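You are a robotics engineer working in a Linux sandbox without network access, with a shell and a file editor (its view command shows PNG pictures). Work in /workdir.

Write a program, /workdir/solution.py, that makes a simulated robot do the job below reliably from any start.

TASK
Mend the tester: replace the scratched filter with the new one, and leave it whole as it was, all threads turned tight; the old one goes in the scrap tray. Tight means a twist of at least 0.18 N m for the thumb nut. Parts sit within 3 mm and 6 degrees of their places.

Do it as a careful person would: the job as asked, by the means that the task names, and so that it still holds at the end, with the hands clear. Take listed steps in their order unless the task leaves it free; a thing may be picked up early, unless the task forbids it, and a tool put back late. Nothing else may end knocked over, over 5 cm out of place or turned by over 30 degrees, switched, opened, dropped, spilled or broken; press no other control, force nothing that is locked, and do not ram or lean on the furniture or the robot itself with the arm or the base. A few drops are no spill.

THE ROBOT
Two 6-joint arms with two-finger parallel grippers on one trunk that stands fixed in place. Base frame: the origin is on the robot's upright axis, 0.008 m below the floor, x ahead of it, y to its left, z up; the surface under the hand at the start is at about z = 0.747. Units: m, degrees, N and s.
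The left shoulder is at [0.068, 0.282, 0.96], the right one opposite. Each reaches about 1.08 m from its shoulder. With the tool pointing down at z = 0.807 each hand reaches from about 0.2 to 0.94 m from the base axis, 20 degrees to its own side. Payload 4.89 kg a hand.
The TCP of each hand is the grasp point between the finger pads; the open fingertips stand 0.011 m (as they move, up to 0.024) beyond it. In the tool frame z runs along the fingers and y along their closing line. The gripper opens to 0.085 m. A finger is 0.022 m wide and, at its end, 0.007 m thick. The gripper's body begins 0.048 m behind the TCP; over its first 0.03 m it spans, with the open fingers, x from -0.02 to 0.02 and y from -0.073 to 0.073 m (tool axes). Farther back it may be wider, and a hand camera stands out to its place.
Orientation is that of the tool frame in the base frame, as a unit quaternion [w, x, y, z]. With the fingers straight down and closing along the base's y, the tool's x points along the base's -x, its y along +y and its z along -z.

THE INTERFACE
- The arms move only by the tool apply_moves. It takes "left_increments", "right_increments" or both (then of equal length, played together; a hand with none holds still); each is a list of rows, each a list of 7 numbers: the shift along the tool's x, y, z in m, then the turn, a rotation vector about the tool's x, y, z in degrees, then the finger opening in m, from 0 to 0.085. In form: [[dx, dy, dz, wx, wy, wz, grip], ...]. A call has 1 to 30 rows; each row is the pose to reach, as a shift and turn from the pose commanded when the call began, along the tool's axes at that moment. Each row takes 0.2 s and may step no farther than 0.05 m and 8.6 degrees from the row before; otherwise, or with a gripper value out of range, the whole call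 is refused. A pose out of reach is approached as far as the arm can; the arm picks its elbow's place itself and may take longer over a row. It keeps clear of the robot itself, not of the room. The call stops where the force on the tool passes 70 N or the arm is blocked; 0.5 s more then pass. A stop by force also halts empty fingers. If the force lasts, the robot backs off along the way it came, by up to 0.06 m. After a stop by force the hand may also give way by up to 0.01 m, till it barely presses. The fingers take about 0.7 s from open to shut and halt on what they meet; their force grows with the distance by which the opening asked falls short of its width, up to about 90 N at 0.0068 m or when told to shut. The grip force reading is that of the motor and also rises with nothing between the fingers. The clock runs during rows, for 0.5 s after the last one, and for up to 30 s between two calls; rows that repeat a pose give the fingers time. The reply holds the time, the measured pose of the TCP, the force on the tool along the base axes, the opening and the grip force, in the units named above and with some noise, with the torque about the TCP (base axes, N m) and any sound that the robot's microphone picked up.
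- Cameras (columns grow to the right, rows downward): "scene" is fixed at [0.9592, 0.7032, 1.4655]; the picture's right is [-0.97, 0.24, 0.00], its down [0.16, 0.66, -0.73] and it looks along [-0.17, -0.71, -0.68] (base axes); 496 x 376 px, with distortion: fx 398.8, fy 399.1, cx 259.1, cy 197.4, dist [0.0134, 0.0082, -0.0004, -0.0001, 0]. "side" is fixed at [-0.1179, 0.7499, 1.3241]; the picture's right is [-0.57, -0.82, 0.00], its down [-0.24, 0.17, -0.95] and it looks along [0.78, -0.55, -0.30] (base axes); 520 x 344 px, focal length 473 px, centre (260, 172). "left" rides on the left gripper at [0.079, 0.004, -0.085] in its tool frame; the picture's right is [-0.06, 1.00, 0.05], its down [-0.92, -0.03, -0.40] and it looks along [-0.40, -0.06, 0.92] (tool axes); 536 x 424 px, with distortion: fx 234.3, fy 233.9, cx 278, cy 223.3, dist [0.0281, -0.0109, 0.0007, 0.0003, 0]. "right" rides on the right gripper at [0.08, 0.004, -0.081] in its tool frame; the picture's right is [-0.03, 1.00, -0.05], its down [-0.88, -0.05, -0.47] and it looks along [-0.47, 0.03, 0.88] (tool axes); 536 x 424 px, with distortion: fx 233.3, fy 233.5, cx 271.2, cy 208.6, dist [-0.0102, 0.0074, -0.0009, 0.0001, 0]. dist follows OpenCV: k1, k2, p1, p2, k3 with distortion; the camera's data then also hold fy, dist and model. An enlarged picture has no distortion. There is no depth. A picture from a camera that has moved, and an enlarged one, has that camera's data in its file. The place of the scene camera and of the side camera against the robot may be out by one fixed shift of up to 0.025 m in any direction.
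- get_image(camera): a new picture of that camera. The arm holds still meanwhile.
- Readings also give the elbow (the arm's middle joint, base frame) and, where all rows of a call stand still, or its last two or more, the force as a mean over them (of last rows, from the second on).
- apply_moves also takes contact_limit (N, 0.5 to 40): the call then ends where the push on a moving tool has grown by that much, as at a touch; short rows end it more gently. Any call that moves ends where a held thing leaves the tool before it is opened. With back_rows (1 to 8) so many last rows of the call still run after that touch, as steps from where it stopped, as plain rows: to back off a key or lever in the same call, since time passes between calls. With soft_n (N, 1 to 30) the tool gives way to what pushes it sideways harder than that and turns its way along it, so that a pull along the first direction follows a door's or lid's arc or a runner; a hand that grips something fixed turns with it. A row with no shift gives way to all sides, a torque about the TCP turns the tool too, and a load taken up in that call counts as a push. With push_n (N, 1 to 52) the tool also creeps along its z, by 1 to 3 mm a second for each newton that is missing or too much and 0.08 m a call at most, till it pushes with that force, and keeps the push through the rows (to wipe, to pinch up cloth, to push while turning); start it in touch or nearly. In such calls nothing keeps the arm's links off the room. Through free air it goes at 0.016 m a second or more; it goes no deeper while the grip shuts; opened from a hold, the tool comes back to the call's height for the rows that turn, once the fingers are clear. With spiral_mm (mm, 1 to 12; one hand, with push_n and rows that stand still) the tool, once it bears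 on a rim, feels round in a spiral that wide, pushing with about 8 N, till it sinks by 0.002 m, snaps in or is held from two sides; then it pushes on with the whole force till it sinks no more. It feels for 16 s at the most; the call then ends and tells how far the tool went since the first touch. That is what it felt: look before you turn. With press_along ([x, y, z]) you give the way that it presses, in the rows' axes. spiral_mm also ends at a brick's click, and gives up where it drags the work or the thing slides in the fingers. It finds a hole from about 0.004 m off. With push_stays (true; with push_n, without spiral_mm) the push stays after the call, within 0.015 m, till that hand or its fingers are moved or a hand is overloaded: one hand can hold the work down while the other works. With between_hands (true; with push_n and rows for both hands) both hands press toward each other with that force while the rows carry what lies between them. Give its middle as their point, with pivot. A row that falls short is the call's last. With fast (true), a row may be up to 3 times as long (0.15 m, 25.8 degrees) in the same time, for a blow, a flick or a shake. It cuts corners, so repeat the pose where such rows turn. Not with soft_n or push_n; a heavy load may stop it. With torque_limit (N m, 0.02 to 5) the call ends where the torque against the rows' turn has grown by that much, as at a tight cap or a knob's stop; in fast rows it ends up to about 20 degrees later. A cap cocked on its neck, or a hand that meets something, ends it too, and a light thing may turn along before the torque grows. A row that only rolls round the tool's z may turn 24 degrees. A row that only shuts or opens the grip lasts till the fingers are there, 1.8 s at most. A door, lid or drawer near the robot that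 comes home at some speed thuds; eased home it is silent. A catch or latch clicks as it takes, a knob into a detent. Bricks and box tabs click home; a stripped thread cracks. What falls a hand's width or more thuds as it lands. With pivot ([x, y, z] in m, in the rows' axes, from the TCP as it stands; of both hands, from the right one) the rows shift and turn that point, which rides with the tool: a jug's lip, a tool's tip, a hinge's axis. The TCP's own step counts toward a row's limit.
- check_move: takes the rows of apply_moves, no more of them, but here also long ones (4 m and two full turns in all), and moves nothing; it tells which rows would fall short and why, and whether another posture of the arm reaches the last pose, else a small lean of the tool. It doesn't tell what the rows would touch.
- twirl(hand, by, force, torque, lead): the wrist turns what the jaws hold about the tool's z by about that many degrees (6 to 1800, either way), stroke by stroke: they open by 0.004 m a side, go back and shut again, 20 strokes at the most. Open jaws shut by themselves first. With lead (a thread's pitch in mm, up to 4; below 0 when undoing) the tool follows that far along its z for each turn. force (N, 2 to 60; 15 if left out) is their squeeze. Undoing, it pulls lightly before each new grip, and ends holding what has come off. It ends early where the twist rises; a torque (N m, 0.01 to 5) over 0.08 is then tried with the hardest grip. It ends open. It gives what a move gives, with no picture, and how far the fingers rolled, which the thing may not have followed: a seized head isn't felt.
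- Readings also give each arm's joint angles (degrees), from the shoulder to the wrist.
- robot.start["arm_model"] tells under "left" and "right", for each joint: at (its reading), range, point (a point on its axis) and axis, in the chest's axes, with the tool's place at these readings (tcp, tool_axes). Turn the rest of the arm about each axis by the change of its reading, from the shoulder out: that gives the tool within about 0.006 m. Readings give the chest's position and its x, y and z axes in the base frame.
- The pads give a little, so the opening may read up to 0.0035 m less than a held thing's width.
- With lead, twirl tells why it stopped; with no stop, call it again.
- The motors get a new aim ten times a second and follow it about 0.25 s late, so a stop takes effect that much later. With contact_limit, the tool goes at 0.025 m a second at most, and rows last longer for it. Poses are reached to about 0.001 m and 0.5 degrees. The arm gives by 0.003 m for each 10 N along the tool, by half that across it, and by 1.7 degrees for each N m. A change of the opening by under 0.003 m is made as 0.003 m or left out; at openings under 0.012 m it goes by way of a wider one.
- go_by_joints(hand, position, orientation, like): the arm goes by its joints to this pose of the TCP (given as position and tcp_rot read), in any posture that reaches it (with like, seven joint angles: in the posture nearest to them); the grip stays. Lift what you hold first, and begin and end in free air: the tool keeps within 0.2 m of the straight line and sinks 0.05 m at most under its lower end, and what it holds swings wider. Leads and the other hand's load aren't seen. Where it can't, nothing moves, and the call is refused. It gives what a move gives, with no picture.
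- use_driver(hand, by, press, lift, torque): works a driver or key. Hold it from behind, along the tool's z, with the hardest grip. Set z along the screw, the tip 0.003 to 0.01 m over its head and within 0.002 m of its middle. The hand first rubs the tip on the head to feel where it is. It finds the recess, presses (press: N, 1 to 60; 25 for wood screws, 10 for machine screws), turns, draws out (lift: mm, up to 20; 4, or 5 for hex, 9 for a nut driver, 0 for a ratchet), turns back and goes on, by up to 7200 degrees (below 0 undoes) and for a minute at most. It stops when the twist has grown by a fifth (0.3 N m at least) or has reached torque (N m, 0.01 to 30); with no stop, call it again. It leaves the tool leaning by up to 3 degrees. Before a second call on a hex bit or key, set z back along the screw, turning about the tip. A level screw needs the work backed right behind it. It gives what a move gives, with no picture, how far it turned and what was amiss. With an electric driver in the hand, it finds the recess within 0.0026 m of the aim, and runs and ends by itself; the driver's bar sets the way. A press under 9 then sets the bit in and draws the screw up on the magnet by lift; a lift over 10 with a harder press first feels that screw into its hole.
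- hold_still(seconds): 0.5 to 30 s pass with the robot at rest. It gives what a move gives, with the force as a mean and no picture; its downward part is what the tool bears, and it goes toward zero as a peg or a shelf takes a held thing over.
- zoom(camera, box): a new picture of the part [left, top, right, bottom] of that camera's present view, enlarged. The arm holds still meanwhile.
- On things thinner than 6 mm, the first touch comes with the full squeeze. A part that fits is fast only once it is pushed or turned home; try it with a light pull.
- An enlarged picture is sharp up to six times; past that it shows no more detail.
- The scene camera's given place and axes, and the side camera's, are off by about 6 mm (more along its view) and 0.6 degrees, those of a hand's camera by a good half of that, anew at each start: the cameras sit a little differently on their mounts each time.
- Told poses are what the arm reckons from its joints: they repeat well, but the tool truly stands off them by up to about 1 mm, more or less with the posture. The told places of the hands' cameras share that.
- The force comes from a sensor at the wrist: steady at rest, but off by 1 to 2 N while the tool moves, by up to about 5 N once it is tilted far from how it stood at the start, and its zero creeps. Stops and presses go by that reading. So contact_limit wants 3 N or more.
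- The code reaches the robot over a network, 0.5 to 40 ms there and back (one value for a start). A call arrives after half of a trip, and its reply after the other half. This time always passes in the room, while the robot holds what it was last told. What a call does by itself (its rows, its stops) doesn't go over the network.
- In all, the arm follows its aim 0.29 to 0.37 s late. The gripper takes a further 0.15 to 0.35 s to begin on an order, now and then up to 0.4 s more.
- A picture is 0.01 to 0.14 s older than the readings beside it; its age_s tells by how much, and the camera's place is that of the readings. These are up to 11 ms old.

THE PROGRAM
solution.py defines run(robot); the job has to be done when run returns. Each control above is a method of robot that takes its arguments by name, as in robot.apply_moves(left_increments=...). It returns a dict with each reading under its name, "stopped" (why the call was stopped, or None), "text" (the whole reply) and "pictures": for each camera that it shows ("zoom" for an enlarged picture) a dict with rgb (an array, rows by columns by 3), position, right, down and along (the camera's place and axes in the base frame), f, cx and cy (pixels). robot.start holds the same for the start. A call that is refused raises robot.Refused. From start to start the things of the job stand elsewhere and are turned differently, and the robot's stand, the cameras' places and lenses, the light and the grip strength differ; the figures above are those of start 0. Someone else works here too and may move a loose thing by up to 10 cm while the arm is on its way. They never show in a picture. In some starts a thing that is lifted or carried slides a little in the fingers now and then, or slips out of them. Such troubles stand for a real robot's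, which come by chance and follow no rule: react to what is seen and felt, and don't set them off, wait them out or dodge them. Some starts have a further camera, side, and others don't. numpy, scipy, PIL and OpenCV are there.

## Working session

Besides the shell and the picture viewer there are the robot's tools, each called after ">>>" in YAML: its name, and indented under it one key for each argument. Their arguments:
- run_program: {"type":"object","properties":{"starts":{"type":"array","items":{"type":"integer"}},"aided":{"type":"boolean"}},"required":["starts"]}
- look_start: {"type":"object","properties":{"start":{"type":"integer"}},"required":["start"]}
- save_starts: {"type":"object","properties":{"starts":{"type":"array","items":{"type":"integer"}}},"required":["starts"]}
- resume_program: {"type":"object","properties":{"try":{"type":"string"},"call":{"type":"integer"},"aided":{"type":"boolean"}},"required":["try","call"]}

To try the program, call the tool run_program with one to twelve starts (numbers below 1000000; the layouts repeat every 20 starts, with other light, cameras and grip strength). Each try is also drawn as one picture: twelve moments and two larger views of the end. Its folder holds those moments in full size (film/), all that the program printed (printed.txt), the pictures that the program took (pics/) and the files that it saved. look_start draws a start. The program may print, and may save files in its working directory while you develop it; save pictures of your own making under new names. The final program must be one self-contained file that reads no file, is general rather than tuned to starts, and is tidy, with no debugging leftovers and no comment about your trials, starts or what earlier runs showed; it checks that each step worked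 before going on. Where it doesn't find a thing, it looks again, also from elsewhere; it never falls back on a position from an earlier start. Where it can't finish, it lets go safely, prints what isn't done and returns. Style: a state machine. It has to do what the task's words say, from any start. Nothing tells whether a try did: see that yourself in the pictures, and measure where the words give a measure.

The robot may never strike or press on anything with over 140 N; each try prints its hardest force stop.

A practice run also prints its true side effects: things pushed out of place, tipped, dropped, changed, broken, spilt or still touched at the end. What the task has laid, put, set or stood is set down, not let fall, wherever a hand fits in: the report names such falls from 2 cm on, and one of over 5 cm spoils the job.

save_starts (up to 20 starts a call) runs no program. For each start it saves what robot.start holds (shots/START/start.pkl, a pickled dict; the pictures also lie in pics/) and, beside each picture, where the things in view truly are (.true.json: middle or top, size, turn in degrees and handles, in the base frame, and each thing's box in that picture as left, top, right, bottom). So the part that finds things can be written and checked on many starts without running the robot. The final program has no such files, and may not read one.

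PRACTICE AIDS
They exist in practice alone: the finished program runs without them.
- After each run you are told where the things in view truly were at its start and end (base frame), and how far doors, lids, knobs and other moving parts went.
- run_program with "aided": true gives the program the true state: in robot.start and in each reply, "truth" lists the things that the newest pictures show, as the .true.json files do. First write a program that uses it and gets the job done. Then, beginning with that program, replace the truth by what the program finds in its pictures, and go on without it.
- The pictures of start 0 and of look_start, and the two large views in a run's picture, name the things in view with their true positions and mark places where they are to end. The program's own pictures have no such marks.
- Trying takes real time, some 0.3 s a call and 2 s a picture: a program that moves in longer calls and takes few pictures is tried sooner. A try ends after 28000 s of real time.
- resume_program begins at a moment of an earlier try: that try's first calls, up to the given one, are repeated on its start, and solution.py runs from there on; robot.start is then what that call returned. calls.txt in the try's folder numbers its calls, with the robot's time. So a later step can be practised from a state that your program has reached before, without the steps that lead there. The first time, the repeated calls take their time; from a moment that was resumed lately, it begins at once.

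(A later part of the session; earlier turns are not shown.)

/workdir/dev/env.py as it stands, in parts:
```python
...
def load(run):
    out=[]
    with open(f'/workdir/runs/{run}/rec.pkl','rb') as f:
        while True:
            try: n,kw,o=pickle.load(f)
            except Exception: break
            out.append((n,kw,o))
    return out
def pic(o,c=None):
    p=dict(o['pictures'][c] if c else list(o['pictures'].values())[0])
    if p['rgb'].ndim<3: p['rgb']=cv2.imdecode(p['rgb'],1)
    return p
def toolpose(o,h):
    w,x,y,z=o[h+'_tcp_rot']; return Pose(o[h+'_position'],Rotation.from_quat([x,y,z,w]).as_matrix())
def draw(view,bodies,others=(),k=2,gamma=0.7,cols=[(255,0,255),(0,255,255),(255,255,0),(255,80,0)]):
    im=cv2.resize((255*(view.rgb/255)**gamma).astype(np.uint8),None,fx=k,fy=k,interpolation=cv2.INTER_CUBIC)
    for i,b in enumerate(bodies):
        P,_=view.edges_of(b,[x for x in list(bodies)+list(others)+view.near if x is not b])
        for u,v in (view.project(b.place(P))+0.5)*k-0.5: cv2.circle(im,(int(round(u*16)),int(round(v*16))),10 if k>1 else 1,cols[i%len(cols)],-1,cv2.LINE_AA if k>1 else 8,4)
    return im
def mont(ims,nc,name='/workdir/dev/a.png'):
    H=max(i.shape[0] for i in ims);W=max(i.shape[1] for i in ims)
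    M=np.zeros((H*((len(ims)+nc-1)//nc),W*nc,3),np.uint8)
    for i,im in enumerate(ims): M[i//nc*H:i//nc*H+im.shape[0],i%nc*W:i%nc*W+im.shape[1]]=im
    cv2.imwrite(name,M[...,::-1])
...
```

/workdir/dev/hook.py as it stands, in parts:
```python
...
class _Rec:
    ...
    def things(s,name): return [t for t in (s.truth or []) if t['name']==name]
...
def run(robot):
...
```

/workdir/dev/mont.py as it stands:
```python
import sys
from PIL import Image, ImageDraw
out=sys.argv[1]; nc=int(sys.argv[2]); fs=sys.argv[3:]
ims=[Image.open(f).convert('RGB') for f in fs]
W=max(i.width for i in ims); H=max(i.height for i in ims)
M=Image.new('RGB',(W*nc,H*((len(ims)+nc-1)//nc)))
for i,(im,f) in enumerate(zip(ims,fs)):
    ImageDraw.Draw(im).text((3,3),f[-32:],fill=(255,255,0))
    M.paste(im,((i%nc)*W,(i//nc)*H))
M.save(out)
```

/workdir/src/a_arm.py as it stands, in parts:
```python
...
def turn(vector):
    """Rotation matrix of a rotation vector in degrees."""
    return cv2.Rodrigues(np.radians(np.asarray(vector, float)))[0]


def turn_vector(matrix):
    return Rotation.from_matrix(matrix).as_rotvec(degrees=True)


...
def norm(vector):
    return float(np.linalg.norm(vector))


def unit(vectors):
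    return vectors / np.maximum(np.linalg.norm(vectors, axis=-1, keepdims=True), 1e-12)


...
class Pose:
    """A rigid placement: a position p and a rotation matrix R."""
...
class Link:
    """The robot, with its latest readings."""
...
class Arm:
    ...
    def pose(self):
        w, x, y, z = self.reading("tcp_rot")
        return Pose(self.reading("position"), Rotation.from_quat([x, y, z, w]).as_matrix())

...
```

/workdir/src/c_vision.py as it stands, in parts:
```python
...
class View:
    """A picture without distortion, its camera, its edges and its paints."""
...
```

```bash
cd /workdir; df -h /workdir | tail -1; du -sh runs/007*; tail -1 runs/007_start*/log.txt; sed -n 1,112p runs/007_start4/log.txt | cut -c1-210
```

```text
/dev/vda        252G  3.3G   78G   4% /
1.6G	runs/007_start0
32M	runs/007_start4
35M	runs/007_start6
STATE SURVEY None @0
boards [(array([0.686, 0.016, 0.746]), -85, 0.49, 0.73), (array([0.687, 0.019, 0.742]), 95, 0.38, 0.38), (array([ 0.693, -0.069,  0.747]), -85, 0.31, 0.51), (array([ 0.691, -0.061,  0.749]), 95, 0.32, 0.39)]
   #1 t=4.3 l n=9 [17.4 -230.6 24.4|0 0 0|85.0] 620.2 185.2 1046.2 F -0.1 -0.52 -0.11 Tz 0.0 w 85.2 0.0 j 10
   #2 get_image left
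   #3 t=6.2 r n=6 [-36.4 93.8 62.1|0 0 0|85.0] 651.3 -153.6 1046.1 F 0.03 0.21 -0.17 Tz 0.01 w 85.2 0.2 j 12
   #4 get_image right
boards [(array([0.685, 0.017, 0.748]), -84, 0.54, 0.7), (array([0.686, 0.017, 0.745]), 96, 0.34, 0.34), (array([ 0.694, -0.068,  0.749]), -84, 0.35, 0.44), (array([ 0.692, -0.061,  0.755]), 96, 0.31, 0.35)]
seek_tester [(0.46, array([0.73 , 0.089, 0.746])), (0.37, array([0.734, 0.089, 0.746])), (0.22, array([ 0.836, -0.044,  0.748])), (0.25, array([ 0.85 , -0.093,  0.735]))]
   #5 t=12.7 r n=10 [251.3 -236.4 -33.9|0 0 0|85.0] 399.1 -388.8 1079.4 F 0.2 0.0 -0.3 Tz 0.0 w 85.2 0.1 j -18
   #6 t=16.4 l n=15 [-112.2 -76.1 103.2|0 0 -84|85.0] 732.2 108.8 942.4 F 0.22 0.35 0.11 Tz 0.01 w 85.2 0.1 j 99
   #7 zoom left [112, 50, 398, 277]
   #8 t=23.1 l n=30 [38.4 6.6 -0.6|-0 -0 -160|85.0] 722.0 71.9 943.4 F 0.38 0.2 0.13 Tz 0.01 w 85.2 0.1 j -98
   #9 zoom left [112, 42, 401, 271]
   #10 t=27.2 l n=17 [22.7 19.8 0.3|-0 -0 -100|85.0] 750.0 83.3 943.5 F -0.1 0.21 -0.3 Tz 0.02 w 85.2 0.0 j 0
   #11 zoom left [151, 69, 379, 249]
calibrated left [ 2.3 -3.7 -0.6] [ 0.01 -0.18 -0.03] 0.792831478504046 0.9472981569707605
   #12 t=29.4 l n=1 [0.0 0.0 0.0|0 0 0|0.0] 750.0 83.3 943.5 F -0.05 0.37 -0.36 Tz 0.01 w 0.0 35.5 j 0
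   #13 t=31.1 l n=5 [39.3 0.6 41.7|0 -0 -0|0.0] 712.1 94.8 901.5 F 0.01 -0.07 0.28 Tz -0.01 w 0.0 35.4 j 0
   #14 t=34.7 l n=25 [-0.2 0.3 23.7|-0 0 0|0.0] cont=3.0 712.0 94.6 890.1 F 0.7 0.5 0.8 Tz 0.01 w 0.0 34.3 j 0 stopped:stopped in row 16 (left hand): the force on  stopped in row 16 (left hand):the force on the
touch [0.     0.     0.0003]
   #15 t=35.8 l n=2 [-0.5 0.4 -29.7|-0 0 0|0.0] 713.1 95.0 919.2 F -0.5 0.5 -0.4 Tz 0.01 w 0.0 35.4 j 0
seek scrap tray [(array([ 0.747, -0.192,  0.745]), 0.43, 0.83, 1.0), (array([ 0.747, -0.192,  0.745]), 0.42, 0.83, 1.0), (array([ 0.747, -0.192,  0.745]), 0.41, 0.82, 1.0), (array([ 0.747, -0.192,  0.745]), 0.4
seek new filter [(array([ 0.691, -0.058,  0.745]), 0.41, 0.81, 0.87), (array([0.8  , 0.114, 0.745]), 0.0, 0.0, 0.0), (array([0.792, 0.106, 0.745]), 0.0, 0.0, 0.0), (array([ 0.942, -0.142,  0.745]), 0.3, 0.59, 0
STATE CHOOSE None @15
STATE SEARCH None @15
   #16 t=42.5 l n=12 [-34.8 -264.3 -86.5|0 -0 -16|0.0] 673.5 -168.9 1005.5 F 0.06 0.27 0.17 Tz 0.0 w 0.0 35.0 j 35
   #17 get_image left
seek new filter [(array([ 0.693, -0.064,  0.745]), 0.64, 0.84, 0.69), (array([0.806, 0.13 , 0.745]), 0.0, 0.0, 0.0), (array([0.798, 0.203, 0.745]), 0.0, 0.0, 0.0), (array([0.801, 0.118, 0.745]), 0.67, 1.0, 0.05
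STATE CHOOSE None @17
STATE APPROACH thumb nut @17
   #18 t=47.1 l n=14 [-61.8 314.5 91.5|0 -0 78|85.0] 735.9 145.3 913.8 F -0.16 0.13 -0.03 Tz 0.01 w 85.2 0.1 j -66
   #19 get_image left
track new filter [3.9 8.7 0. ] 0.61 0.84 0.38
   #20 zoom left [116, 135, 405, 363]
tester [0.05 1.57 0.  ] -0.01 0.88
   #21 zoom left [217, 187, 325, 271]
part [-0.06 -0.19 -0.29] 0.94 1.0 1.0
STATE GRASP thumb nut @21 err [-0.2  0.2 -0.7] tilt 0
   #22 t=49.1 l n=1 [0.0 0.0 0.0|0 0 0|33.6] 735.9 145.3 913.7 F -0.24 -0.02 -0.18 Tz 0.01 w 34.1 0.1 j -66
   #23 t=50.4 l n=3 [2.0 0.2 17.6|0 0 -0|33.6] 736.1 147.5 895.9 F -0.1 0.3 1.0 Tz 0.02 w 34.1 0.0 j -66
   #24 t=52.1 l n=5 [-0.2 -0.4 15.2|-0 -0 -0|33.6] cont=4.0 735.3 147.1 880.9 F -0.1 0.2 0.4 Tz 0.0 w 34.1 0.1 j -66
   #25 t=53.2 l n=2 [0.0 0.5 0.2|-0 -0 -0|33.6] 736.1 147.6 880.6 F -0.6 -0.3 0.1 Tz 0.01 w 34.1 0.1 j -66
   #26 t=54.3 l n=2 [-0.3 -0.4 -0.1|-0 -0 -0|33.6] 736.0 147.5 880.6 F -0.6 -0.1 0.6 Tz 0.0 w 34.1 0.1 j -66
   #27 t=55.4 l n=2 [-0.2 -0.3 -0.1|-0 -0 -0|33.6] 735.8 146.2 880.8 F 0.3 0.1 0.1 Tz 0.0 w 34.1 0.0 j -66
   #28 t=56.6 l n=1 [0.0 0.0 0.0|0 0 0|21.6] 735.9 146.2 880.9 F 0.18 0.18 0.18 Tz 0.01 w 25.2 16.1 j -66
   #29 zoom left [221, 222, 328, 307]
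hold thumb nut [ 0.86 -0.12  1.08] [ 0.18  0.2  -0.  ] 0.97 1.0 0.6
STATE UNSCREW thumb nut @29
   #30 t=59.4 l n=10 [0.0 0.0 -0.8|0 0 -234|21.6] 735.2 146.6 881.5 F -0.3 0.0 0.0 Tz -0.02 w 25.2 16.2 j 168
left 0.01081238404268392 [([0.736, 0.147, 0.863], 142.0, 0), ([0.731, 0.031, 0.862], -92.0, 0)] [([0.733, 0.089, 0.805], -92.0, 0)]
   #31 t=61.2 l n=1 [0.0 0.0 0.0|0 0 0|33.6] 735.2 146.6 881.5 F 0.17 0.27 -0.38 Tz 0.01 w 33.5 0.0 j 168
   #32 t=64.8 l n=15 [0.0 0.0 0.0|0 0 336|33.6] 735.2 146.3 881.5 F 0.9 0.1 -0.2 Tz 0.0 w 33.5 0.0 j -168
   #33 t=66.2 l n=1 [0.0 0.0 0.0|0 0 0|21.6] 735.2 146.5 881.5 F 0.47 0.15 -0.01 Tz 0.03 w 25.6 20.4 j -168
   #34 t=69.8 l n=15 [0.0 0.0 -1.2|0 0 -336|21.6] 735.6 146.6 882.2 F -0.2 0.3 -1.3 Tz -0.02 w 25.2 20.1 j 168
left 0.010112754111078481 [([0.736, 0.147, 0.864], 114.0, 0), ([0.731, 0.031, 0.862], -93.0, 0)] [([0.733, 0.089, 0.805], -93.0, 0)]
   #35 t=71.1 l n=1 [0.0 0.0 0.0|0 0 0|33.6] 735.5 147.0 883.2 F -0.12 0.32 -1.01 Tz 0.0 w 33.5 0.0 j 168
   #36 t=74.8 l n=15 [0.0 0.0 0.0|0 0 336|33.6] 735.6 146.8 883.1 F 0.4 0.1 0.0 Tz 0.03 w 33.5 0.1 j -168
   #37 t=76.1 l n=1 [0.0 0.0 0.0|0 0 0|21.6] 735.6 146.9 883.1 F 0.46 0.39 0.12 Tz 0.03 w 25.6 20.1 j -168
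   #38 t=79.8 l n=15 [0.0 0.0 -1.2|0 0 -336|21.6] 735.6 146.6 884.1 F 0.7 0.0 0.5 Tz -0.02 w 25.6 19.8 j 168
left 0.008212806845649512 [([0.736, 0.147, 0.865], 89.0, 0), ([0.731, 0.031, 0.862], -93.0, 0)] [([0.733, 0.089, 0.805], -93.0, 0)]
   #39 t=81.1 l n=1 [0.0 0.0 0.0|0 0 0|33.6] 735.6 146.6 884.1 F 0.33 0.04 0.16 Tz 0.01 w 33.5 0.1 j 168
   #40 t=84.9 l n=15 [0.0 0.0 0.0|0 0 336|33.6] 735.7 146.4 884.3 F 0.3 0.2 0.6 Tz 0.02 w 34.1 0.2 j -168
   #41 t=86.2 l n=1 [0.0 0.0 0.0|0 0 0|21.6] 735.7 146.6 884.3 F 0.18 0.72 0.36 Tz 0.02 w 26.0 21.1 j -168
   #42 t=89.9 l n=15 [0.0 0.0 -1.2|0 0 -336|21.6] 735.9 146.6 885.0 F 0.8 0.2 0.2 Tz -0.01 w 26.0 20.9 j 168
left 0.007312383849007009 [([0.736, 0.147, 0.866], 64.0, 0), ([0.731, 0.031, 0.862], -93.0, 0)] [([0.733, 0.089, 0.805], -93.0, 0)]
   #43 t=91.2 l n=1 [0.0 0.0 0.0|0 0 0|33.6] 735.9 146.6 885.0 F 0.76 0.24 0.08 Tz 0.0 w 34.1 0.1 j 168
   #44 t=94.9 l n=15 [0.0 0.0 0.0|0 0 336|33.6] 735.8 146.3 885.1 F 0.5 0.3 -0.1 Tz 0.01 w 34.1 0.1 j -168
   #45 t=96.2 l n=1 [0.0 0.0 0.0|0 0 0|21.6] 735.8 146.6 885.2 F 0.36 0.52 0.51 Tz 0.0 w 26.0 24.0 j -168
   #46 t=99.9 l n=15 [0.0 0.0 -1.2|0 0 -336|21.6] 735.9 146.4 886.2 F -0.1 -0.2 0.5 Tz -0.03 w 26.0 24.4 j 168
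left 0.006112595250040487 [([0.736, 0.147, 0.867], 40.0, 0), ([0.731, 0.031, 0.862], -93.0, 0)] [([0.733, 0.089, 0.805], -93.0, 0)]
   #47 t=101.2 l n=1 [0.0 0.0 0.0|0 0 0|33.6] 735.9 146.5 886.3 F -0.2 0.27 0.13 Tz 0.01 w 34.1 0.1 j 168
   #48 t=104.8 l n=15 [0.0 0.0 0.0|0 0 336|33.6] 735.5 146.3 886.3 F 0.5 0.5 -0.1 Tz 0.01 w 34.1 0.0 j -168
   #49 t=106.1 l n=1 [0.0 0.0 0.0|0 0 0|21.6] 735.5 146.4 886.3 F 0.48 0.53 -0.02 Tz 0.0 w 25.6 20.0 j -168
   #50 t=109.8 l n=15 [0.0 0.0 -1.2|0 0 -336|21.6] 735.3 146.6 887.2 F -0.4 -0.4 0.1 Tz -0.04 w 25.6 19.8 j 168
left 0.005112595250040486 [([0.736, 0.147, 0.868], 17.0, 0), ([0.731, 0.031, 0.862], -92.0, 0)] [([0.733, 0.089, 0.805], -92.0, 0)]
   #51 t=111.1 l n=1 [0.0 0.0 0.0|0 0 0|33.6] 735.4 146.7 887.6 F -0.16 -0.25 0.11 Tz 0.0 w 33.5 0.2 j 168
   #52 t=114.8 l n=15 [0.0 0.0 0.0|0 0 336|33.6] 735.1 146.5 887.2 F 0.1 0.2 -0.4 Tz -0.01 w 33.5 0.1 j -168
   #53 t=116.1 l n=1 [0.0 0.0 0.0|0 0 0|21.6] 735.2 146.5 887.4 F 0.12 0.43 -0.12 Tz 0.0 w 25.2 17.3 j -168
   #54 t=119.8 l n=15 [0.0 0.0 -1.2|0 0 -336|21.6] 735.7 146.8 888.9 F 0.4 0.3 0.4 Tz 0.01 w 25.2 16.5 j 168
left 0.003412595250040451 [([0.736, 0.147, 0.87], -7.0, 1), ([0.731, 0.031, 0.862], -92.0, 0)] [([0.733, 0.089, 0.805], -92.0, 0)]
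   #55 t=121.1 l n=3 [0.0 0.0 0.0|0 0 0|21.6] 735.7 146.8 888.9 F 0.48 0.28 0.13 Tz 0.01 w 25.2 17.2 j 168
   #56 t=122.6 l n=4 [0.0 0.0 -1.0|0 0 0|21.6] 735.6 146.8 889.8 F 0.22 0.21 -0.36 Tz 0.0 w 25.2 16.6 j 168
pull [0.48 0.28 0.13] 0.49
STATE LIFT thumb nut @56
   #57 t=123.9 l n=3 [0.0 0.0 -8.5|0 0 -0|21.6] cont=7.0 735.5 146.5 898.3 F 0.0 -0.1 -0.9 Tz 0.01 w 25.2 16.7 j 168
STATE CARRY thumb nut @57
   #58 t=124.9 l n=1 [0.0 0.0 -7.8|-0 -0 0|21.6] 735.7 146.6 906.5 F 0.5 0.1 -0.5 Tz 0.01 w 25.2 16.6 j 168
   #59 t=129.2 l n=18 [-76.9 80.4 0.3|-0 -0 121|21.6] 633.3 103.3 905.4 F 0.4 -0.1 -0.3 Tz 0.0 w 25.2 16.5 j 53
   #60 t=131.2 l n=7 [0.1 0.1 99.3|0 0 0|21.6] 632.8 103.7 806.3 F 0.17 0.05 -0.74 Tz 0.01 w 25.2 16.4 j 53
   #61 get_image left
track scrap tray [0. 0. 0.] 0.0 0.0 0.0
track new filter [-2.1  5.6  0. ] 0.79 0.75 0.35
   #62 zoom left [221, 222, 328, 307]
hold thumb nut [0.29 0.01 1.24] [0.08 0.07 0.  ] 1.0 0.99 0.59
STATE SET_DOWN thumb nut @62 err [-0.2 -0.3 -1. ] tilt 0
   #63 t=132.2 l n=1 [-0.1 -0.5 5.2|0 0 -0|21.6] 633.5 102.7 801.2 F 0.8 0.0 -0.6 Tz 0.02 w 25.2 16.7 j 53
   #64 t=134.3 l n=7 [-0.1 0.7 26.1|0 0 0|21.6] cont=4.0 633.1 103.5 774.9 F 0.4 0.0 0.0 Tz 0.02 w 25.2 16.9 j 53
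   #65 t=136.8 l n=9 [0.0 -0.2 7.8|0 0 -0|21.6] cont=3.0 633.1 103.4 769.1 F 0.0 0.0 0.2 Tz -0.02 w 25.2 16.8 j 53 stopped:stopped in row 9 (left hand): the force on t stopped in row 9 (left hand):the force on 
down [-0.0684  0.0408 -1.9587]
STATE RELEASE thumb nut @65
   #66 t=138.1 l n=1 [0.0 0.0 0.0|0 0 0|33.6] 632.8 103.9 769.1 F -0.07 -0.14 -0.26 Tz 0.0 w 33.5 0.1 j 53
   #67 t=139.4 l n=3 [0.0 0.0 -38.2|0 0 0|33.6] 633.0 103.9 807.5 F 0.1 -0.1 0.3 Tz 0.0 w 33.5 0.1 j 53
STATE CHOOSE thumb nut @67 err [ 1.1 -0.6  1.7] tilt 0
STATE APPROACH thumb nut @67
   #68 t=141.8 l n=4 [0.0 0.0 -100.0|0 0 0|85.0] 632.6 103.9 906.9 F 0.0 0.2 0.2 Tz 0.01 w 85.2 0.1 j 53
   #69 t=146.3 l n=19 [-37.7 -114.4 -7.4|0 0 114|85.0] 730.9 33.7 914.3 F -0.52 0.61 0.21 Tz 0.01 w 85.2 0.2 j -58
   #70 get_image left
track scrap tray [0.8 0.5 0. ] 0.39 0.76 1.0
track thumb nut [ 0.4 -0.1  0. ] 0.66 1.0 0.81
track new filter [1.9 8.  0. ] 0.6 0.87 0.7
seek scrap tray [(array([ 0.748, -0.191,  0.745]), 0.35, 0.75, 1.0), (array([ 0.748, -0.191,  0.745]), 0.35, 0.77, 1.0), (array([ 0.748, -0.191,  0.745]), 0.35, 0.76, 1.0), (array([ 0.747, -0.19 ,  0.745]), 0.3
STATE SEARCH thumb nut @70tail: option used in invalid context -- 1
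```

```bash
cd /workdir && grep -v '^   #' runs/007_start4/log.txt | grep -v '^left\|^track\|STATE \(SEARCH\|APPR\|LIFT\|CARRY\|RELE\)' | cut -c1-150 | sed -n 18,200p; tail -12 runs/007_start6/log.txt | cut -c1-200; grep -c . runs/007_start0/log.txt; grep STATE runs/007_start0/log.txt | awk '{print $2,$3,$4}' | sort | uniq -c | sort -rn | head -5; tail -n 1 runs/007_start0/log.txt
```

```text
hold thumb nut [0.29 0.01 1.24] [0.08 0.07 0.  ] 1.0 0.99 0.59
STATE SET_DOWN thumb nut @62 err [-0.2 -0.3 -1. ] tilt 0
down [-0.0684  0.0408 -1.9587]
STATE CHOOSE thumb nut @67 err [ 1.1 -0.6  1.7] tilt 0
seek scrap tray [(array([ 0.748, -0.191,  0.745]), 0.35, 0.75, 1.0), (array([ 0.748, -0.191,  0.745]), 0.35, 0.77, 1.0), (array([ 0.748, -0.191,  0.74
seek scrap tray [(array([ 0.748, -0.197,  0.745]), 0.42, 0.83, 1.0), (array([ 0.748, -0.197,  0.745]), 0.45, 0.84, 1.0), (array([ 0.748, -0.197,  0.74
STATE CHOOSE thumb nut @72 err [-0.4  2.8 -0.4] tilt 0
seek scrap tray [(array([ 0.748, -0.19 ,  0.745]), 0.37, 0.8, 1.0), (array([ 0.748, -0.191,  0.745]), 0.33, 0.76, 1.0), (array([ 0.748, -0.191,  0.745
seek scrap tray [(array([ 0.748, -0.197,  0.745]), 0.43, 0.83, 1.0), (array([ 0.748, -0.196,  0.745]), 0.45, 0.85, 1.0), (array([ 0.748, -0.197,  0.74
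STATE CHOOSE thumb nut @76 err [-0.4  2.8 -0.4] tilt 0
seek scrap tray [(array([ 0.748, -0.19 ,  0.745]), 0.34, 0.8, 1.0), (array([ 0.748, -0.191,  0.745]), 0.33, 0.74, 1.0), (array([ 0.748, -0.191,  0.745
seek scrap tray [(array([ 0.748, -0.197,  0.745]), 0.45, 0.83, 1.0), (array([ 0.748, -0.196,  0.745]), 0.48, 0.85, 1.0), (array([ 0.748, -0.197,  0.74
STATE CHOOSE thumb nut @80 err [-0.4  2.8 -0.4] tilt 0
seek scrap tray [(array([ 0.748, -0.192,  0.745]), 0.37, 0.74, 1.0), (array([ 0.748, -0.191,  0.745]), 0.36, 0.77, 1.0), (array([ 0.748, -0.192,  0.74
seek scrap tray [(array([ 0.748, -0.197,  0.745]), 0.42, 0.84, 1.0), (array([ 0.748, -0.196,  0.745]), 0.44, 0.85, 1.0), (array([ 0.748, -0.197,  0.74
STATE CHOOSE thumb nut @84 err [-0.4  2.8 -0.4] tilt 0
seek scrap tray [(array([ 0.748, -0.192,  0.745]), 0.38, 0.76, 1.0), (array([ 0.748, -0.191,  0.745]), 0.36, 0.76, 1.0), (array([ 0.748, -0.191,  0.74
tester [ 0.03 -2.06  0.  ] 0.19 0.84
part [ 0.03 -0.14 -0.55] 0.94 0.97 1.0
STATE GRASP thumb nut @88 err [-0.2  0.6 -0.9] tilt 0
hold thumb nut [-0.84 -0.08  0.41] [ 0.21 -0.25 -0.  ] 0.99 0.97 0.59
STATE UNSCREW thumb nut @95
pull [ 0.07  0.43 -0.22] 0.22
hold thumb nut [ 0.02 -0.08  1.78] [ 0.09 -0.15 -0.  ] 0.97 1.0 0.63
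STATE SET_DOWN thumb nut @132 err [0.2 0.3 0.1] tilt 0
down [ 0.3777  0.2455 -1.6587]
STATE CHOOSE thumb nut @137 err [0.6 0.2 1.7] tilt 0
seek scrap tray [(array([ 0.747, -0.188,  0.745]), 0.36, 0.8, 1.0), (array([ 0.748, -0.188,  0.745]), 0.37, 0.79, 1.0), (array([ 0.748, -0.188,  0.745
seek scrap tray [(array([ 0.748, -0.197,  0.745]), 0.41, 0.83, 1.0), (array([ 0.748, -0.196,  0.745]), 0.43, 0.82, 1.0), (array([ 0.748, -0.196,  0.74
STATE CHOOSE eyepiece bridge @142 err [ 0.2 -0.4 -0.6] tilt 0
seek scrap tray [(array([ 0.748, -0.188,  0.745]), 0.41, 0.81, 1.0), (array([ 0.748, -0.188,  0.745]), 0.42, 0.8, 1.0), (array([ 0.748, -0.188,  0.745
tester [0.15 0.91 0.  ] -0.18 0.8
part [-0.04  0.02  0.  ] 0.86 0.97 0.95
STATE GRASP eyepiece bridge @146 err [ 0.3  0.5 -0.6] tilt 0
hold eyepiece bridge [-0.46 -0.1   1.1 ] [-0.14 -0.16 -0.06] 0.8 0.98 0.79
hold eyepiece bridge [-0.64 -0.19  1.32] [-0.03 -0.12  0.09] 0.92 1.0 0.82
STATE SET_DOWN eyepiece bridge @157 err [ 0.2  0.7 -0.9] tilt 1
down [-0.3157  0.3497  0.2324]
STATE CHOOSE eyepiece bridge @162 err [ 0.   1.  -0.3] tilt 0
seek scrap tray [(array([ 0.749, -0.187,  0.745]), 0.38, 0.76, 0.71), (array([ 0.749, -0.187,  0.745]), 0.38, 0.78, 0.74), (array([ 0.749, -0.187,  0.
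seek scrap tray [(array([ 0.748, -0.197,  0.745]), 0.43, 0.82, 1.0), (array([ 0.748, -0.196,  0.745]), 0.43, 0.84, 1.0), (array([ 0.748, -0.196,  0.74
STATE CHOOSE spacer tube @166 err [ 0.  -0.8 -0.1] tilt 0
seek new filter [(array([ 0.693, -0.057,  0.745]), 0.4, 0.8, 0.87), (array([ 0.693, -0.056,  0.745]), 0.41, 0.8, 0.87), (array([ 0.693, -0.057,  0.745
seek new filter [(array([ 0.692, -0.064,  0.745]), 0.63, 0.85, 0.69), (array([ 0.941, -0.121,  0.745]), 0.32, 0.58, 0.88), (array([ 0.932, -0.104,  0.
STATE CHOOSE spacer tube @170 err [ 0.  -0.8 -0.1] tilt 0
tester [-0.92  0.76  0.  ] -0.01 0.84
part [-0.03 -0.2   0.  ] 0.94 0.59 1.0
STATE GRASP spacer tube @174 err [-0.9 -0.2 -0.1] tilt 0
hold spacer tube [0.04 0.16 0.78] [ 0.08 -0.2   0.  ] 0.73 0.56 0.27
hold spacer tube [0.13 0.5  0.5 ] [-0.55 -0.17  0.  ] 1.0 0.87 0.24
STATE SET_DOWN spacer tube @188 err [-1.   0.3  0.7] tilt 0
down [ 0.1532 -0.2198 -0.9528]
STATE CHOOSE spacer tube @193 err [-1.2 -0.   1.7] tilt 0
tester [-0.11 -1.9   0.  ] -0.0 0.86
part [ 0.01 -0.02  0.  ] 0.87 0.43 1.0
STATE GRASP spacer tube @197 err [-1.3 -0.5 -0.1] tilt 0
hold spacer tube [0.31 0.38 0.97] [-0.28 -0.1   0.  ] 0.79 0.39 0.26
hold spacer tube [ 1.13 -0.06  0.65] [-0.05  0.63  0.  ] 0.58 0.67 0.28
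STATE SET_DOWN spacer tube @208 err [-0.5 -0.4  0.3] tilt 1
down [-0.5763  0.2665 -0.4528]
STATE CHOOSE spacer tube @213 err [0.1 0.2 1.7] tilt 0
seek scrap tray [(array([ 0.748, -0.187,  0.745]), 0.43, 0.83, 1.0), (array([ 0.748, -0.187,  0.745]), 0.42, 0.83, 1.0), (array([ 0.748, -0.187,  0.74
tester [0.49 1.2  0.  ] 0.04 0.84
part [-0.01 -0.17  0.  ] 0.77 1.0 0.84
STATE GRASP stage plate @217 err [-0.2  0.4  1. ] tilt 0
hold stage plate [-0.98 -0.03  3.02] [ 1.55 -0.54  0.08] 0.64 0.77 0.79
hold stage plate [-0.9  -0.29  2.81] [-0.38 -0.77 -0.03] 0.73 0.99 0.78
STATE SET_DOWN stage plate @231 err [-0.2  1.2  0.9] tilt 1
down [-0.2791  0.0098  2.2324]
STATE CHOOSE stage plate @236 err [-0.5  0.4 -0. ] tilt 0
tester [-0.02 -0.06  0.  ] 0.03 0.83
part [-0.32  0.54  0.  ] 0.63 1.0 0.95
STATE GRASP scratched filter @241 err [-0.5  1.   0.6] tilt 0
hold scratched filter [-2.78  0.03  4.97] [-0.43  0.56  0.  ] 0.71 1.0 0.93
hold scratched filter [-0.91 -0.14  3.78] [-0.74  1.64 -0.  ] 0.65 0.9 0.92
STATE SET_DOWN scratched filter @255 err [-0.1 -0.1  1.2] tilt 0
down [-0.0544 -0.0599 -0.5313]
STATE CHOOSE scratched filter @260 err [-1.   0.6  1.3] tilt 0
part [-0.42  4.33  0.  ] 0.36 0.75 1.0
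TROUBLE the new filter is not where it was
real time 510 cpu 34
part [-0.11 -0.5   0.  ] 0.58 1.0 0.97
STATE GRASP scratched filter @303 err [-0.5 -1.1  1. ] tilt 0
   #304 t=567.7 r n=1 [0.0 0.0 0.0|0 0 0|57.8] 704.9 -54.4 928.2 F 1.4 0.97 -0.38 Tz 0.01 w 58.3 0.1 j -50
   #305 t=569.0 r n=3 [1.2 1.0 17.9|0 0 0|57.8] 703.5 -54.6 909.9 F 0.8 0.3 0.2 Tz 0.03 w 58.3 0.1 j -50
   #306 t=573.6 r n=20 [-0.0 -0.1 94.6|-0 -0 0|57.8] cont=4.0 703.2 -55.2 815.2 F 0.9 0.5 0.2 Tz 0.02 w 58.3 0.0 j -50
   #307 t=575.1 r n=1 [0.0 0.0 0.0|0 0 0|45.8] 703.3 -55.3 815.5 F 0.93 0.09 0.47 Tz -0.01 w 50.5 39.4 j -50
   #308 zoom right [219, 205, 365, 320]
hold scratched filter [-3.01  0.46  3.84] [-0.01  0.78  0.  ] 0.73 1.0 0.9
STATE LIFT scratched filter @308
   #309 t=576.4 r n=21 [-0.3 0.1 -98.5|-0 -0 -0|45.8] cont=7.0 703.0 -55.4 815.4 F -0.7 0.1 0.1 Tz 0.01 w 50.5 39.5 j -50 stopped:stopped in row 3 (right hand): the force on  stopped in row 3 (right h
TROUBLE the scratched filter did not come up: stopped in row 3 (right hand): the force on the tool changed by as much as was asked; the commanded pose now lies on the row's line, as far along as the t
real time 588 cpu 43
25798
   1676 CHOOSE thumb nut
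   1676 APPROACH thumb nut
   1674 SEARCH thumb nut
      2 UNSCREW thumb nut
      2 SET_DOWN thumb nut
real time 23255 cpu 6943
```

```bash
cd /workdir && cat > /tmp/t.py <<'E'
exec(open('/workdir/dev/env.py').read())
for run,h in(('007_start4','left'),('007_start6','left')):
    L=load(run); C=toolpose(L[0][2],h); out=[]
    for n,kw,o in L[1:]:
        if h+'_increments' not in kw: continue
        rows=np.array(kw[h+'_increments']); r=rows[-1]; M=toolpose(o,h)
        E=C@Pose(r[:3],turn(r[3:6]))
        if o['stopped']:
            d=unit(E.p-C.p); E=Pose(C.p+d*((M.p-C.p)@d),E.R)
        C=E
        out.append(f"{o['n']}{'S' if o['stopped'] else ''}:n{len(rows)}/{norm(r[:3])*1e3:.0f} "+'%.1f %.1f %.1f'%tuple((M.p-C.p)*1e3)+' %.1fd'%norm(turn_vector(M.R@C.R.T)))
    print(' | '.join(out[:100] if run[-1]=='4' else out[-30:]))
E
python /tmp/t.py
```

```text
1:n9/233 0.1 -0.2 0.3 0.0d | 6:n15/170 -0.2 -0.5 -0.3 0.1d | 8:n30/39 0.2 0.2 0.1 0.2d | 10:n17/30 0.4 -0.2 0.5 0.2d | 12:n1/0 0.4 -0.2 0.5 0.2d | 13:n5/57 -0.0 -0.2 0.3 0.1d | 14S:n25/24 -0.3 -0.5 -0.0 0.5d | 15:n2/30 0.2 -0.3 -0.6 0.3d | 16:n12/280 -0.1 0.0 0.7 0.1d | 18:n14/333 -0.3 -0.3 0.0 0.3d | 22:n1/0 -0.3 -0.3 -0.1 0.3d | 23:n3/18 0.1 -0.0 -0.3 0.2d | 24:n5/15 -0.4 -0.2 -0.0 0.1d | 25:n2/1 -0.0 0.2 -0.1 0.0d | 26:n2/1 0.2 0.5 -0.1 0.1d | 27:n2/0 0.2 -0.5 0.0 0.2d | 28:n1/0 0.3 -0.5 0.1 0.2d | 30:n10/1 -0.4 -0.1 -0.1 0.3d | 31:n1/0 -0.4 -0.1 -0.1 0.3d | 32:n15/0 -0.4 -0.4 -0.1 0.3d | 33:n1/0 -0.4 -0.2 -0.1 0.2d | 34:n15/1 0.0 -0.1 -0.6 0.1d | 35:n1/0 -0.1 0.3 0.4 0.2d | 36:n15/0 0.0 0.1 0.3 0.3d | 37:n1/0 0.0 0.2 0.3 0.3d | 38:n15/1 0.0 -0.1 0.2 0.1d | 39:n1/0 0.0 -0.1 0.2 0.1d | 40:n15/0 0.1 -0.3 0.4 0.4d | 41:n1/0 0.1 -0.1 0.4 0.4d | 42:n15/1 0.3 -0.1 -0.1 0.3d | 43:n1/0 0.3 -0.1 -0.1 0.3d | 44:n15/0 0.2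 -0.4 -0.0 0.3d | 45:n1/0 0.2 -0.1 0.1 0.3d | 46:n15/1 0.3 -0.3 -0.1 0.3d | 47:n1/0 0.3 -0.2 0.0 0.4d | 48:n15/0 -0.1 -0.4 0.0 0.3d | 49:n1/0 -0.1 -0.3 0.0 0.3d | 50:n15/1 -0.3 -0.1 -0.2 0.3d | 51:n1/0 -0.2 -0.0 0.2 0.5d | 52:n15/0 -0.5 -0.2 -0.2 0.2d | 53:n1/0 -0.4 -0.2 -0.0 0.1d | 54:n15/1 0.1 0.1 0.3 0.2d | 55:n3/0 0.1 0.1 0.3 0.2d | 56:n4/1 0.0 0.1 0.2 0.2d | 57:n3/9 -0.1 -0.2 0.2 0.2d | 58:n1/8 0.1 -0.1 0.6 0.2d | 59:n18/111 0.2 -0.0 -0.0 0.2d | 60:n7/99 -0.0 0.0 0.2 0.2d | 63:n1/5 0.3 -0.7 0.4 0.2d | 64:n7/26 0.3 -0.6 0.2 0.3d | 65S:n9/8 0.2 -0.6 0.0 0.2d | 66:n1/0 -0.1 -0.1 0.0 0.2d | 67:n3/38 0.1 -0.0 0.2 0.2d | 68:n4/100 -0.4 0.3 -0.4 0.2d | 69:n19/121 0.0 0.4 0.0 0.1d | 71:n14/229 -1.2 0.4 0.5 0.2d | 73:n14/235 -0.2 0.4 0.4 0.4d | 75:n14/234 -0.3 0.5 0.1 0.1d | 77:n14/234 -0.6 0.1 0.1 0.3d | 79:n14/234 -0.6 0.7 0.2 0.2d | 81:n14/234 -0.2 0.3 0.3 0.2d | 83:n14/234 -0.7 0.4 -0.0 0.1d | 85:n14/234 -0.1 0.3 0.1 0.4d | 89:n1/0 -0.2 0.2 0.1 0.4d | 90:n1/7 0.6 0.3 0.4 0.5d | 91:n5/16 0.1 0.0 -0.1 0.3d | 92:n2/1 0.0 0.4 0.6 0.2d | 93:n2/1 -0.0 0.6 0.2 0.3d | 94:n1/0 0.1 0.6 0.3 0.3d | 96:n10/1 0.3 -0.3 0.2 0.5d | 97:n1/0 -0.1 0.6 0.4 0.4d | 98:n15/0 -0.2 0.2 0.5 0.2d | 99:n1/0 -0.3 -0.1 0.5 0.2d | 100:n15/1 0.1 -0.1 0.3 0.3d | 101:n1/0 0.1 -0.1 0.3 0.3d | 102:n15/0 -0.3 0.2 0.3 0.2d | 103:n1/0 -0.3 0.1 0.4 0.2d | 104:n15/1 -0.5 0.2 0.1 0.2d | 105:n1/0 -0.5 0.2 0.1 0.2d | 106:n15/0 -0.1 0.3 0.2 0.1d | 107:n1/0 -0.2 0.1 0.3 0.2d | 108:n15/1 -0.1 0.3 0.3 0.3d | 109:n1/0 -0.2 0.2 0.3 0.3d | 110:n15/0 -0.4 0.1 0.4 0.2d | 111:n1/0 0.4 0.2 0.4 0.1d | 112:n15/1 0.2 -0.3 0.3 0.4d | 113:n1/0 0.2 -0.0 0.3 0.2d | 114:n15/0 0.1 -0.2 0.4 0.2d | 115:n1/0 0.1 -0.1 0.4 0.2d | 116:n15/1 -0.1 0.1 0.3 0.1d | 117:n1/0 -0.1 0.1 0.4 0.1d | 118:n15/0 -0.2 -0.2 0.4 0.3d | 119:n1/0 -0.2 0.2 0.4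 0.3d | 120:n15/1 -0.0 0.2 -0.1 0.1d | 121:n1/0 -0.0 0.2 0.0 0.2d | 122:n15/0 -0.3 -0.0 0.3 0.2d | 123:n1/0 -0.3 -0.0 0.3 0.2d | 124:n15/1 -0.0 0.4 0.2 0.2d | 125:n3/0 -0.0 0.4 0.1 0.1d | 126:n4/1 -0.1 0.4 0.5 0.1d
1:n8/199 -0.2 -0.3 -0.6 0.1d | 5:n12/437 -0.2 -0.3 -0.8 0.4d
```

```bash
cd /workdir && rm -rf runs/007_start0/pics runs/007_start0/snap.pkl; grep -n 'zoom\|get_image' runs/007_start4/log.txt | tail -32 | awk '{printf "%s %s ",$2,$3}'; P=runs/007_start4/pics; ls $P | tail -30 | tr '\n' ' '; python dev/mont.py dev/b.png 4 $P/{030,063,189,218,223,241,242,246,256,262,263,264}_*.png
```

```text
#156 get_image #157 zoom #164 get_image #166 get_image #168 get_image #170 get_image #172 get_image #173 zoom #174 zoom #182 zoom #187 get_image #188 zoom #195 get_image #196 zoom #197 zoom #202 zoom #207 get_image #208 zoom #215 get_image #216 zoom #217 zoom #225 zoom #230 get_image #231 zoom #239 get_image #240 zoom #241 zoom #249 zoom #254 get_image #255 zoom #262 get_image #263 zoom 246_zoom.json 246_zoom.png 253_left.json 253_left.png 254_zoom.json 254_zoom.png 255_zoom.json 255_zoom.png 264_zoom.json 264_zoom.png 269_left.json 269_left.png 270_zoom.json 270_zoom.png 279_left.json 279_left.png 280_zoom.json 280_zoom.png 281_zoom.json 281_zoom.png 289_zoom.json 289_zoom.png 295_left.json 295_left.png 296_zoom.json 296_zoom.png 303_left.json 303_left.png 304_zoom.json 304_zoom.png Traceback (most recent call last):
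  File "/workdir/dev/mont.py", line 4, in <module>
    ims=[Image.open(f).convert('RGB') for f in fs]
         ~~~~~~~~~~^^^
    fp = builtins.open(filename, "rb")
FileNotFoundError: [Errno 2] No such file or directory: 'runs/007_start4/pics/030_*.png'
```

```bash
cd /workdir && cat >> dev/env.py <<'E'
import io
class Run:
    def __init__(s,name):
        s.name=name; s.L=load(name); s.calls={}; R={}
        first=sorted(glob.glob('/workdir/runs/*_'+name.split('_')[1]+'/rec.pkl'))
        s.start=[o for o in (pickle.load(open(f,'rb'))[2] for f in first) if 'arm_model' in o and o['clock']==0][-1]; R=dict(s.start)
        for n,kw,o in s.L:
            R={**R,**o}; s.calls[o['n']]=(n,kw,R)
        s.S=[]
        with open(f'/workdir/runs/{name}/snap.pkl','rb') as f:
            while True:
                try: s.S.append(pickle.load(f))
                except Exception: break
    def job(s,n,before=False):
        e=([x for x in s.S if x[0]<n][-1:] if before else [x for x in s.S if x[0]>=n][:1]) or s.S[-1:]
        class R: start=s.calls[n][2]
        link=Link(R)
        class U(pickle.Unpickler):
            def persistent_load(_,p): return link if p[0]=='link' else None if p[0]=='view' else globals()[p[1]]
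        j=U(io.BytesIO(e[0][2])).load()
        for h in j.hands:
            h.first_view=View(pic(s.start,h.side))
            if h.load: h.load.pose=h.pose@h.hold
        return j
    def view(s,n,job=None):
        _,kw,o=s.calls[n]; j=job or s.job(n)
        return [h for h in j.hands if h.side==kw['camera']][0].view(pic(o))
    def pics(s): return [n for n,c in s.calls.items() if c[0] in('zoom','get_image')]
    def show(s,n,k=1,over=True,before=False):
        j=s.job(n,before); v=s.view(n,j); im=draw(v,j.bench.things()+[j.bench.board] if over and j.bench else [],k=k)
        cv2.putText(im,f'{s.name} #{n}',(4,14),0,0.45,(255,255,0)); return im
E
cat > dev/show.py <<'E'
exec(open('/workdir/dev/env.py').read())
ims=[];nc=3;k=1;over=True
for a in sys.argv[1:]:
    if 'start' in a: r=Run(a)
    elif a[0]=='c': nc=int(a[1:])
    elif a[0]=='k': k=float(a[1:])
    elif a=='raw': over=False
    elif a=='over': over=True
    else: ims.append(r.show(int(a.rstrip('b')),k,over,a.endswith('b')))
mont(ims,min(nc,len(ims)))
E
python dev/show.py 007_start4 c3 raw 62 188 217 225 240 241 249 262 263
```

```text
(no output)
```

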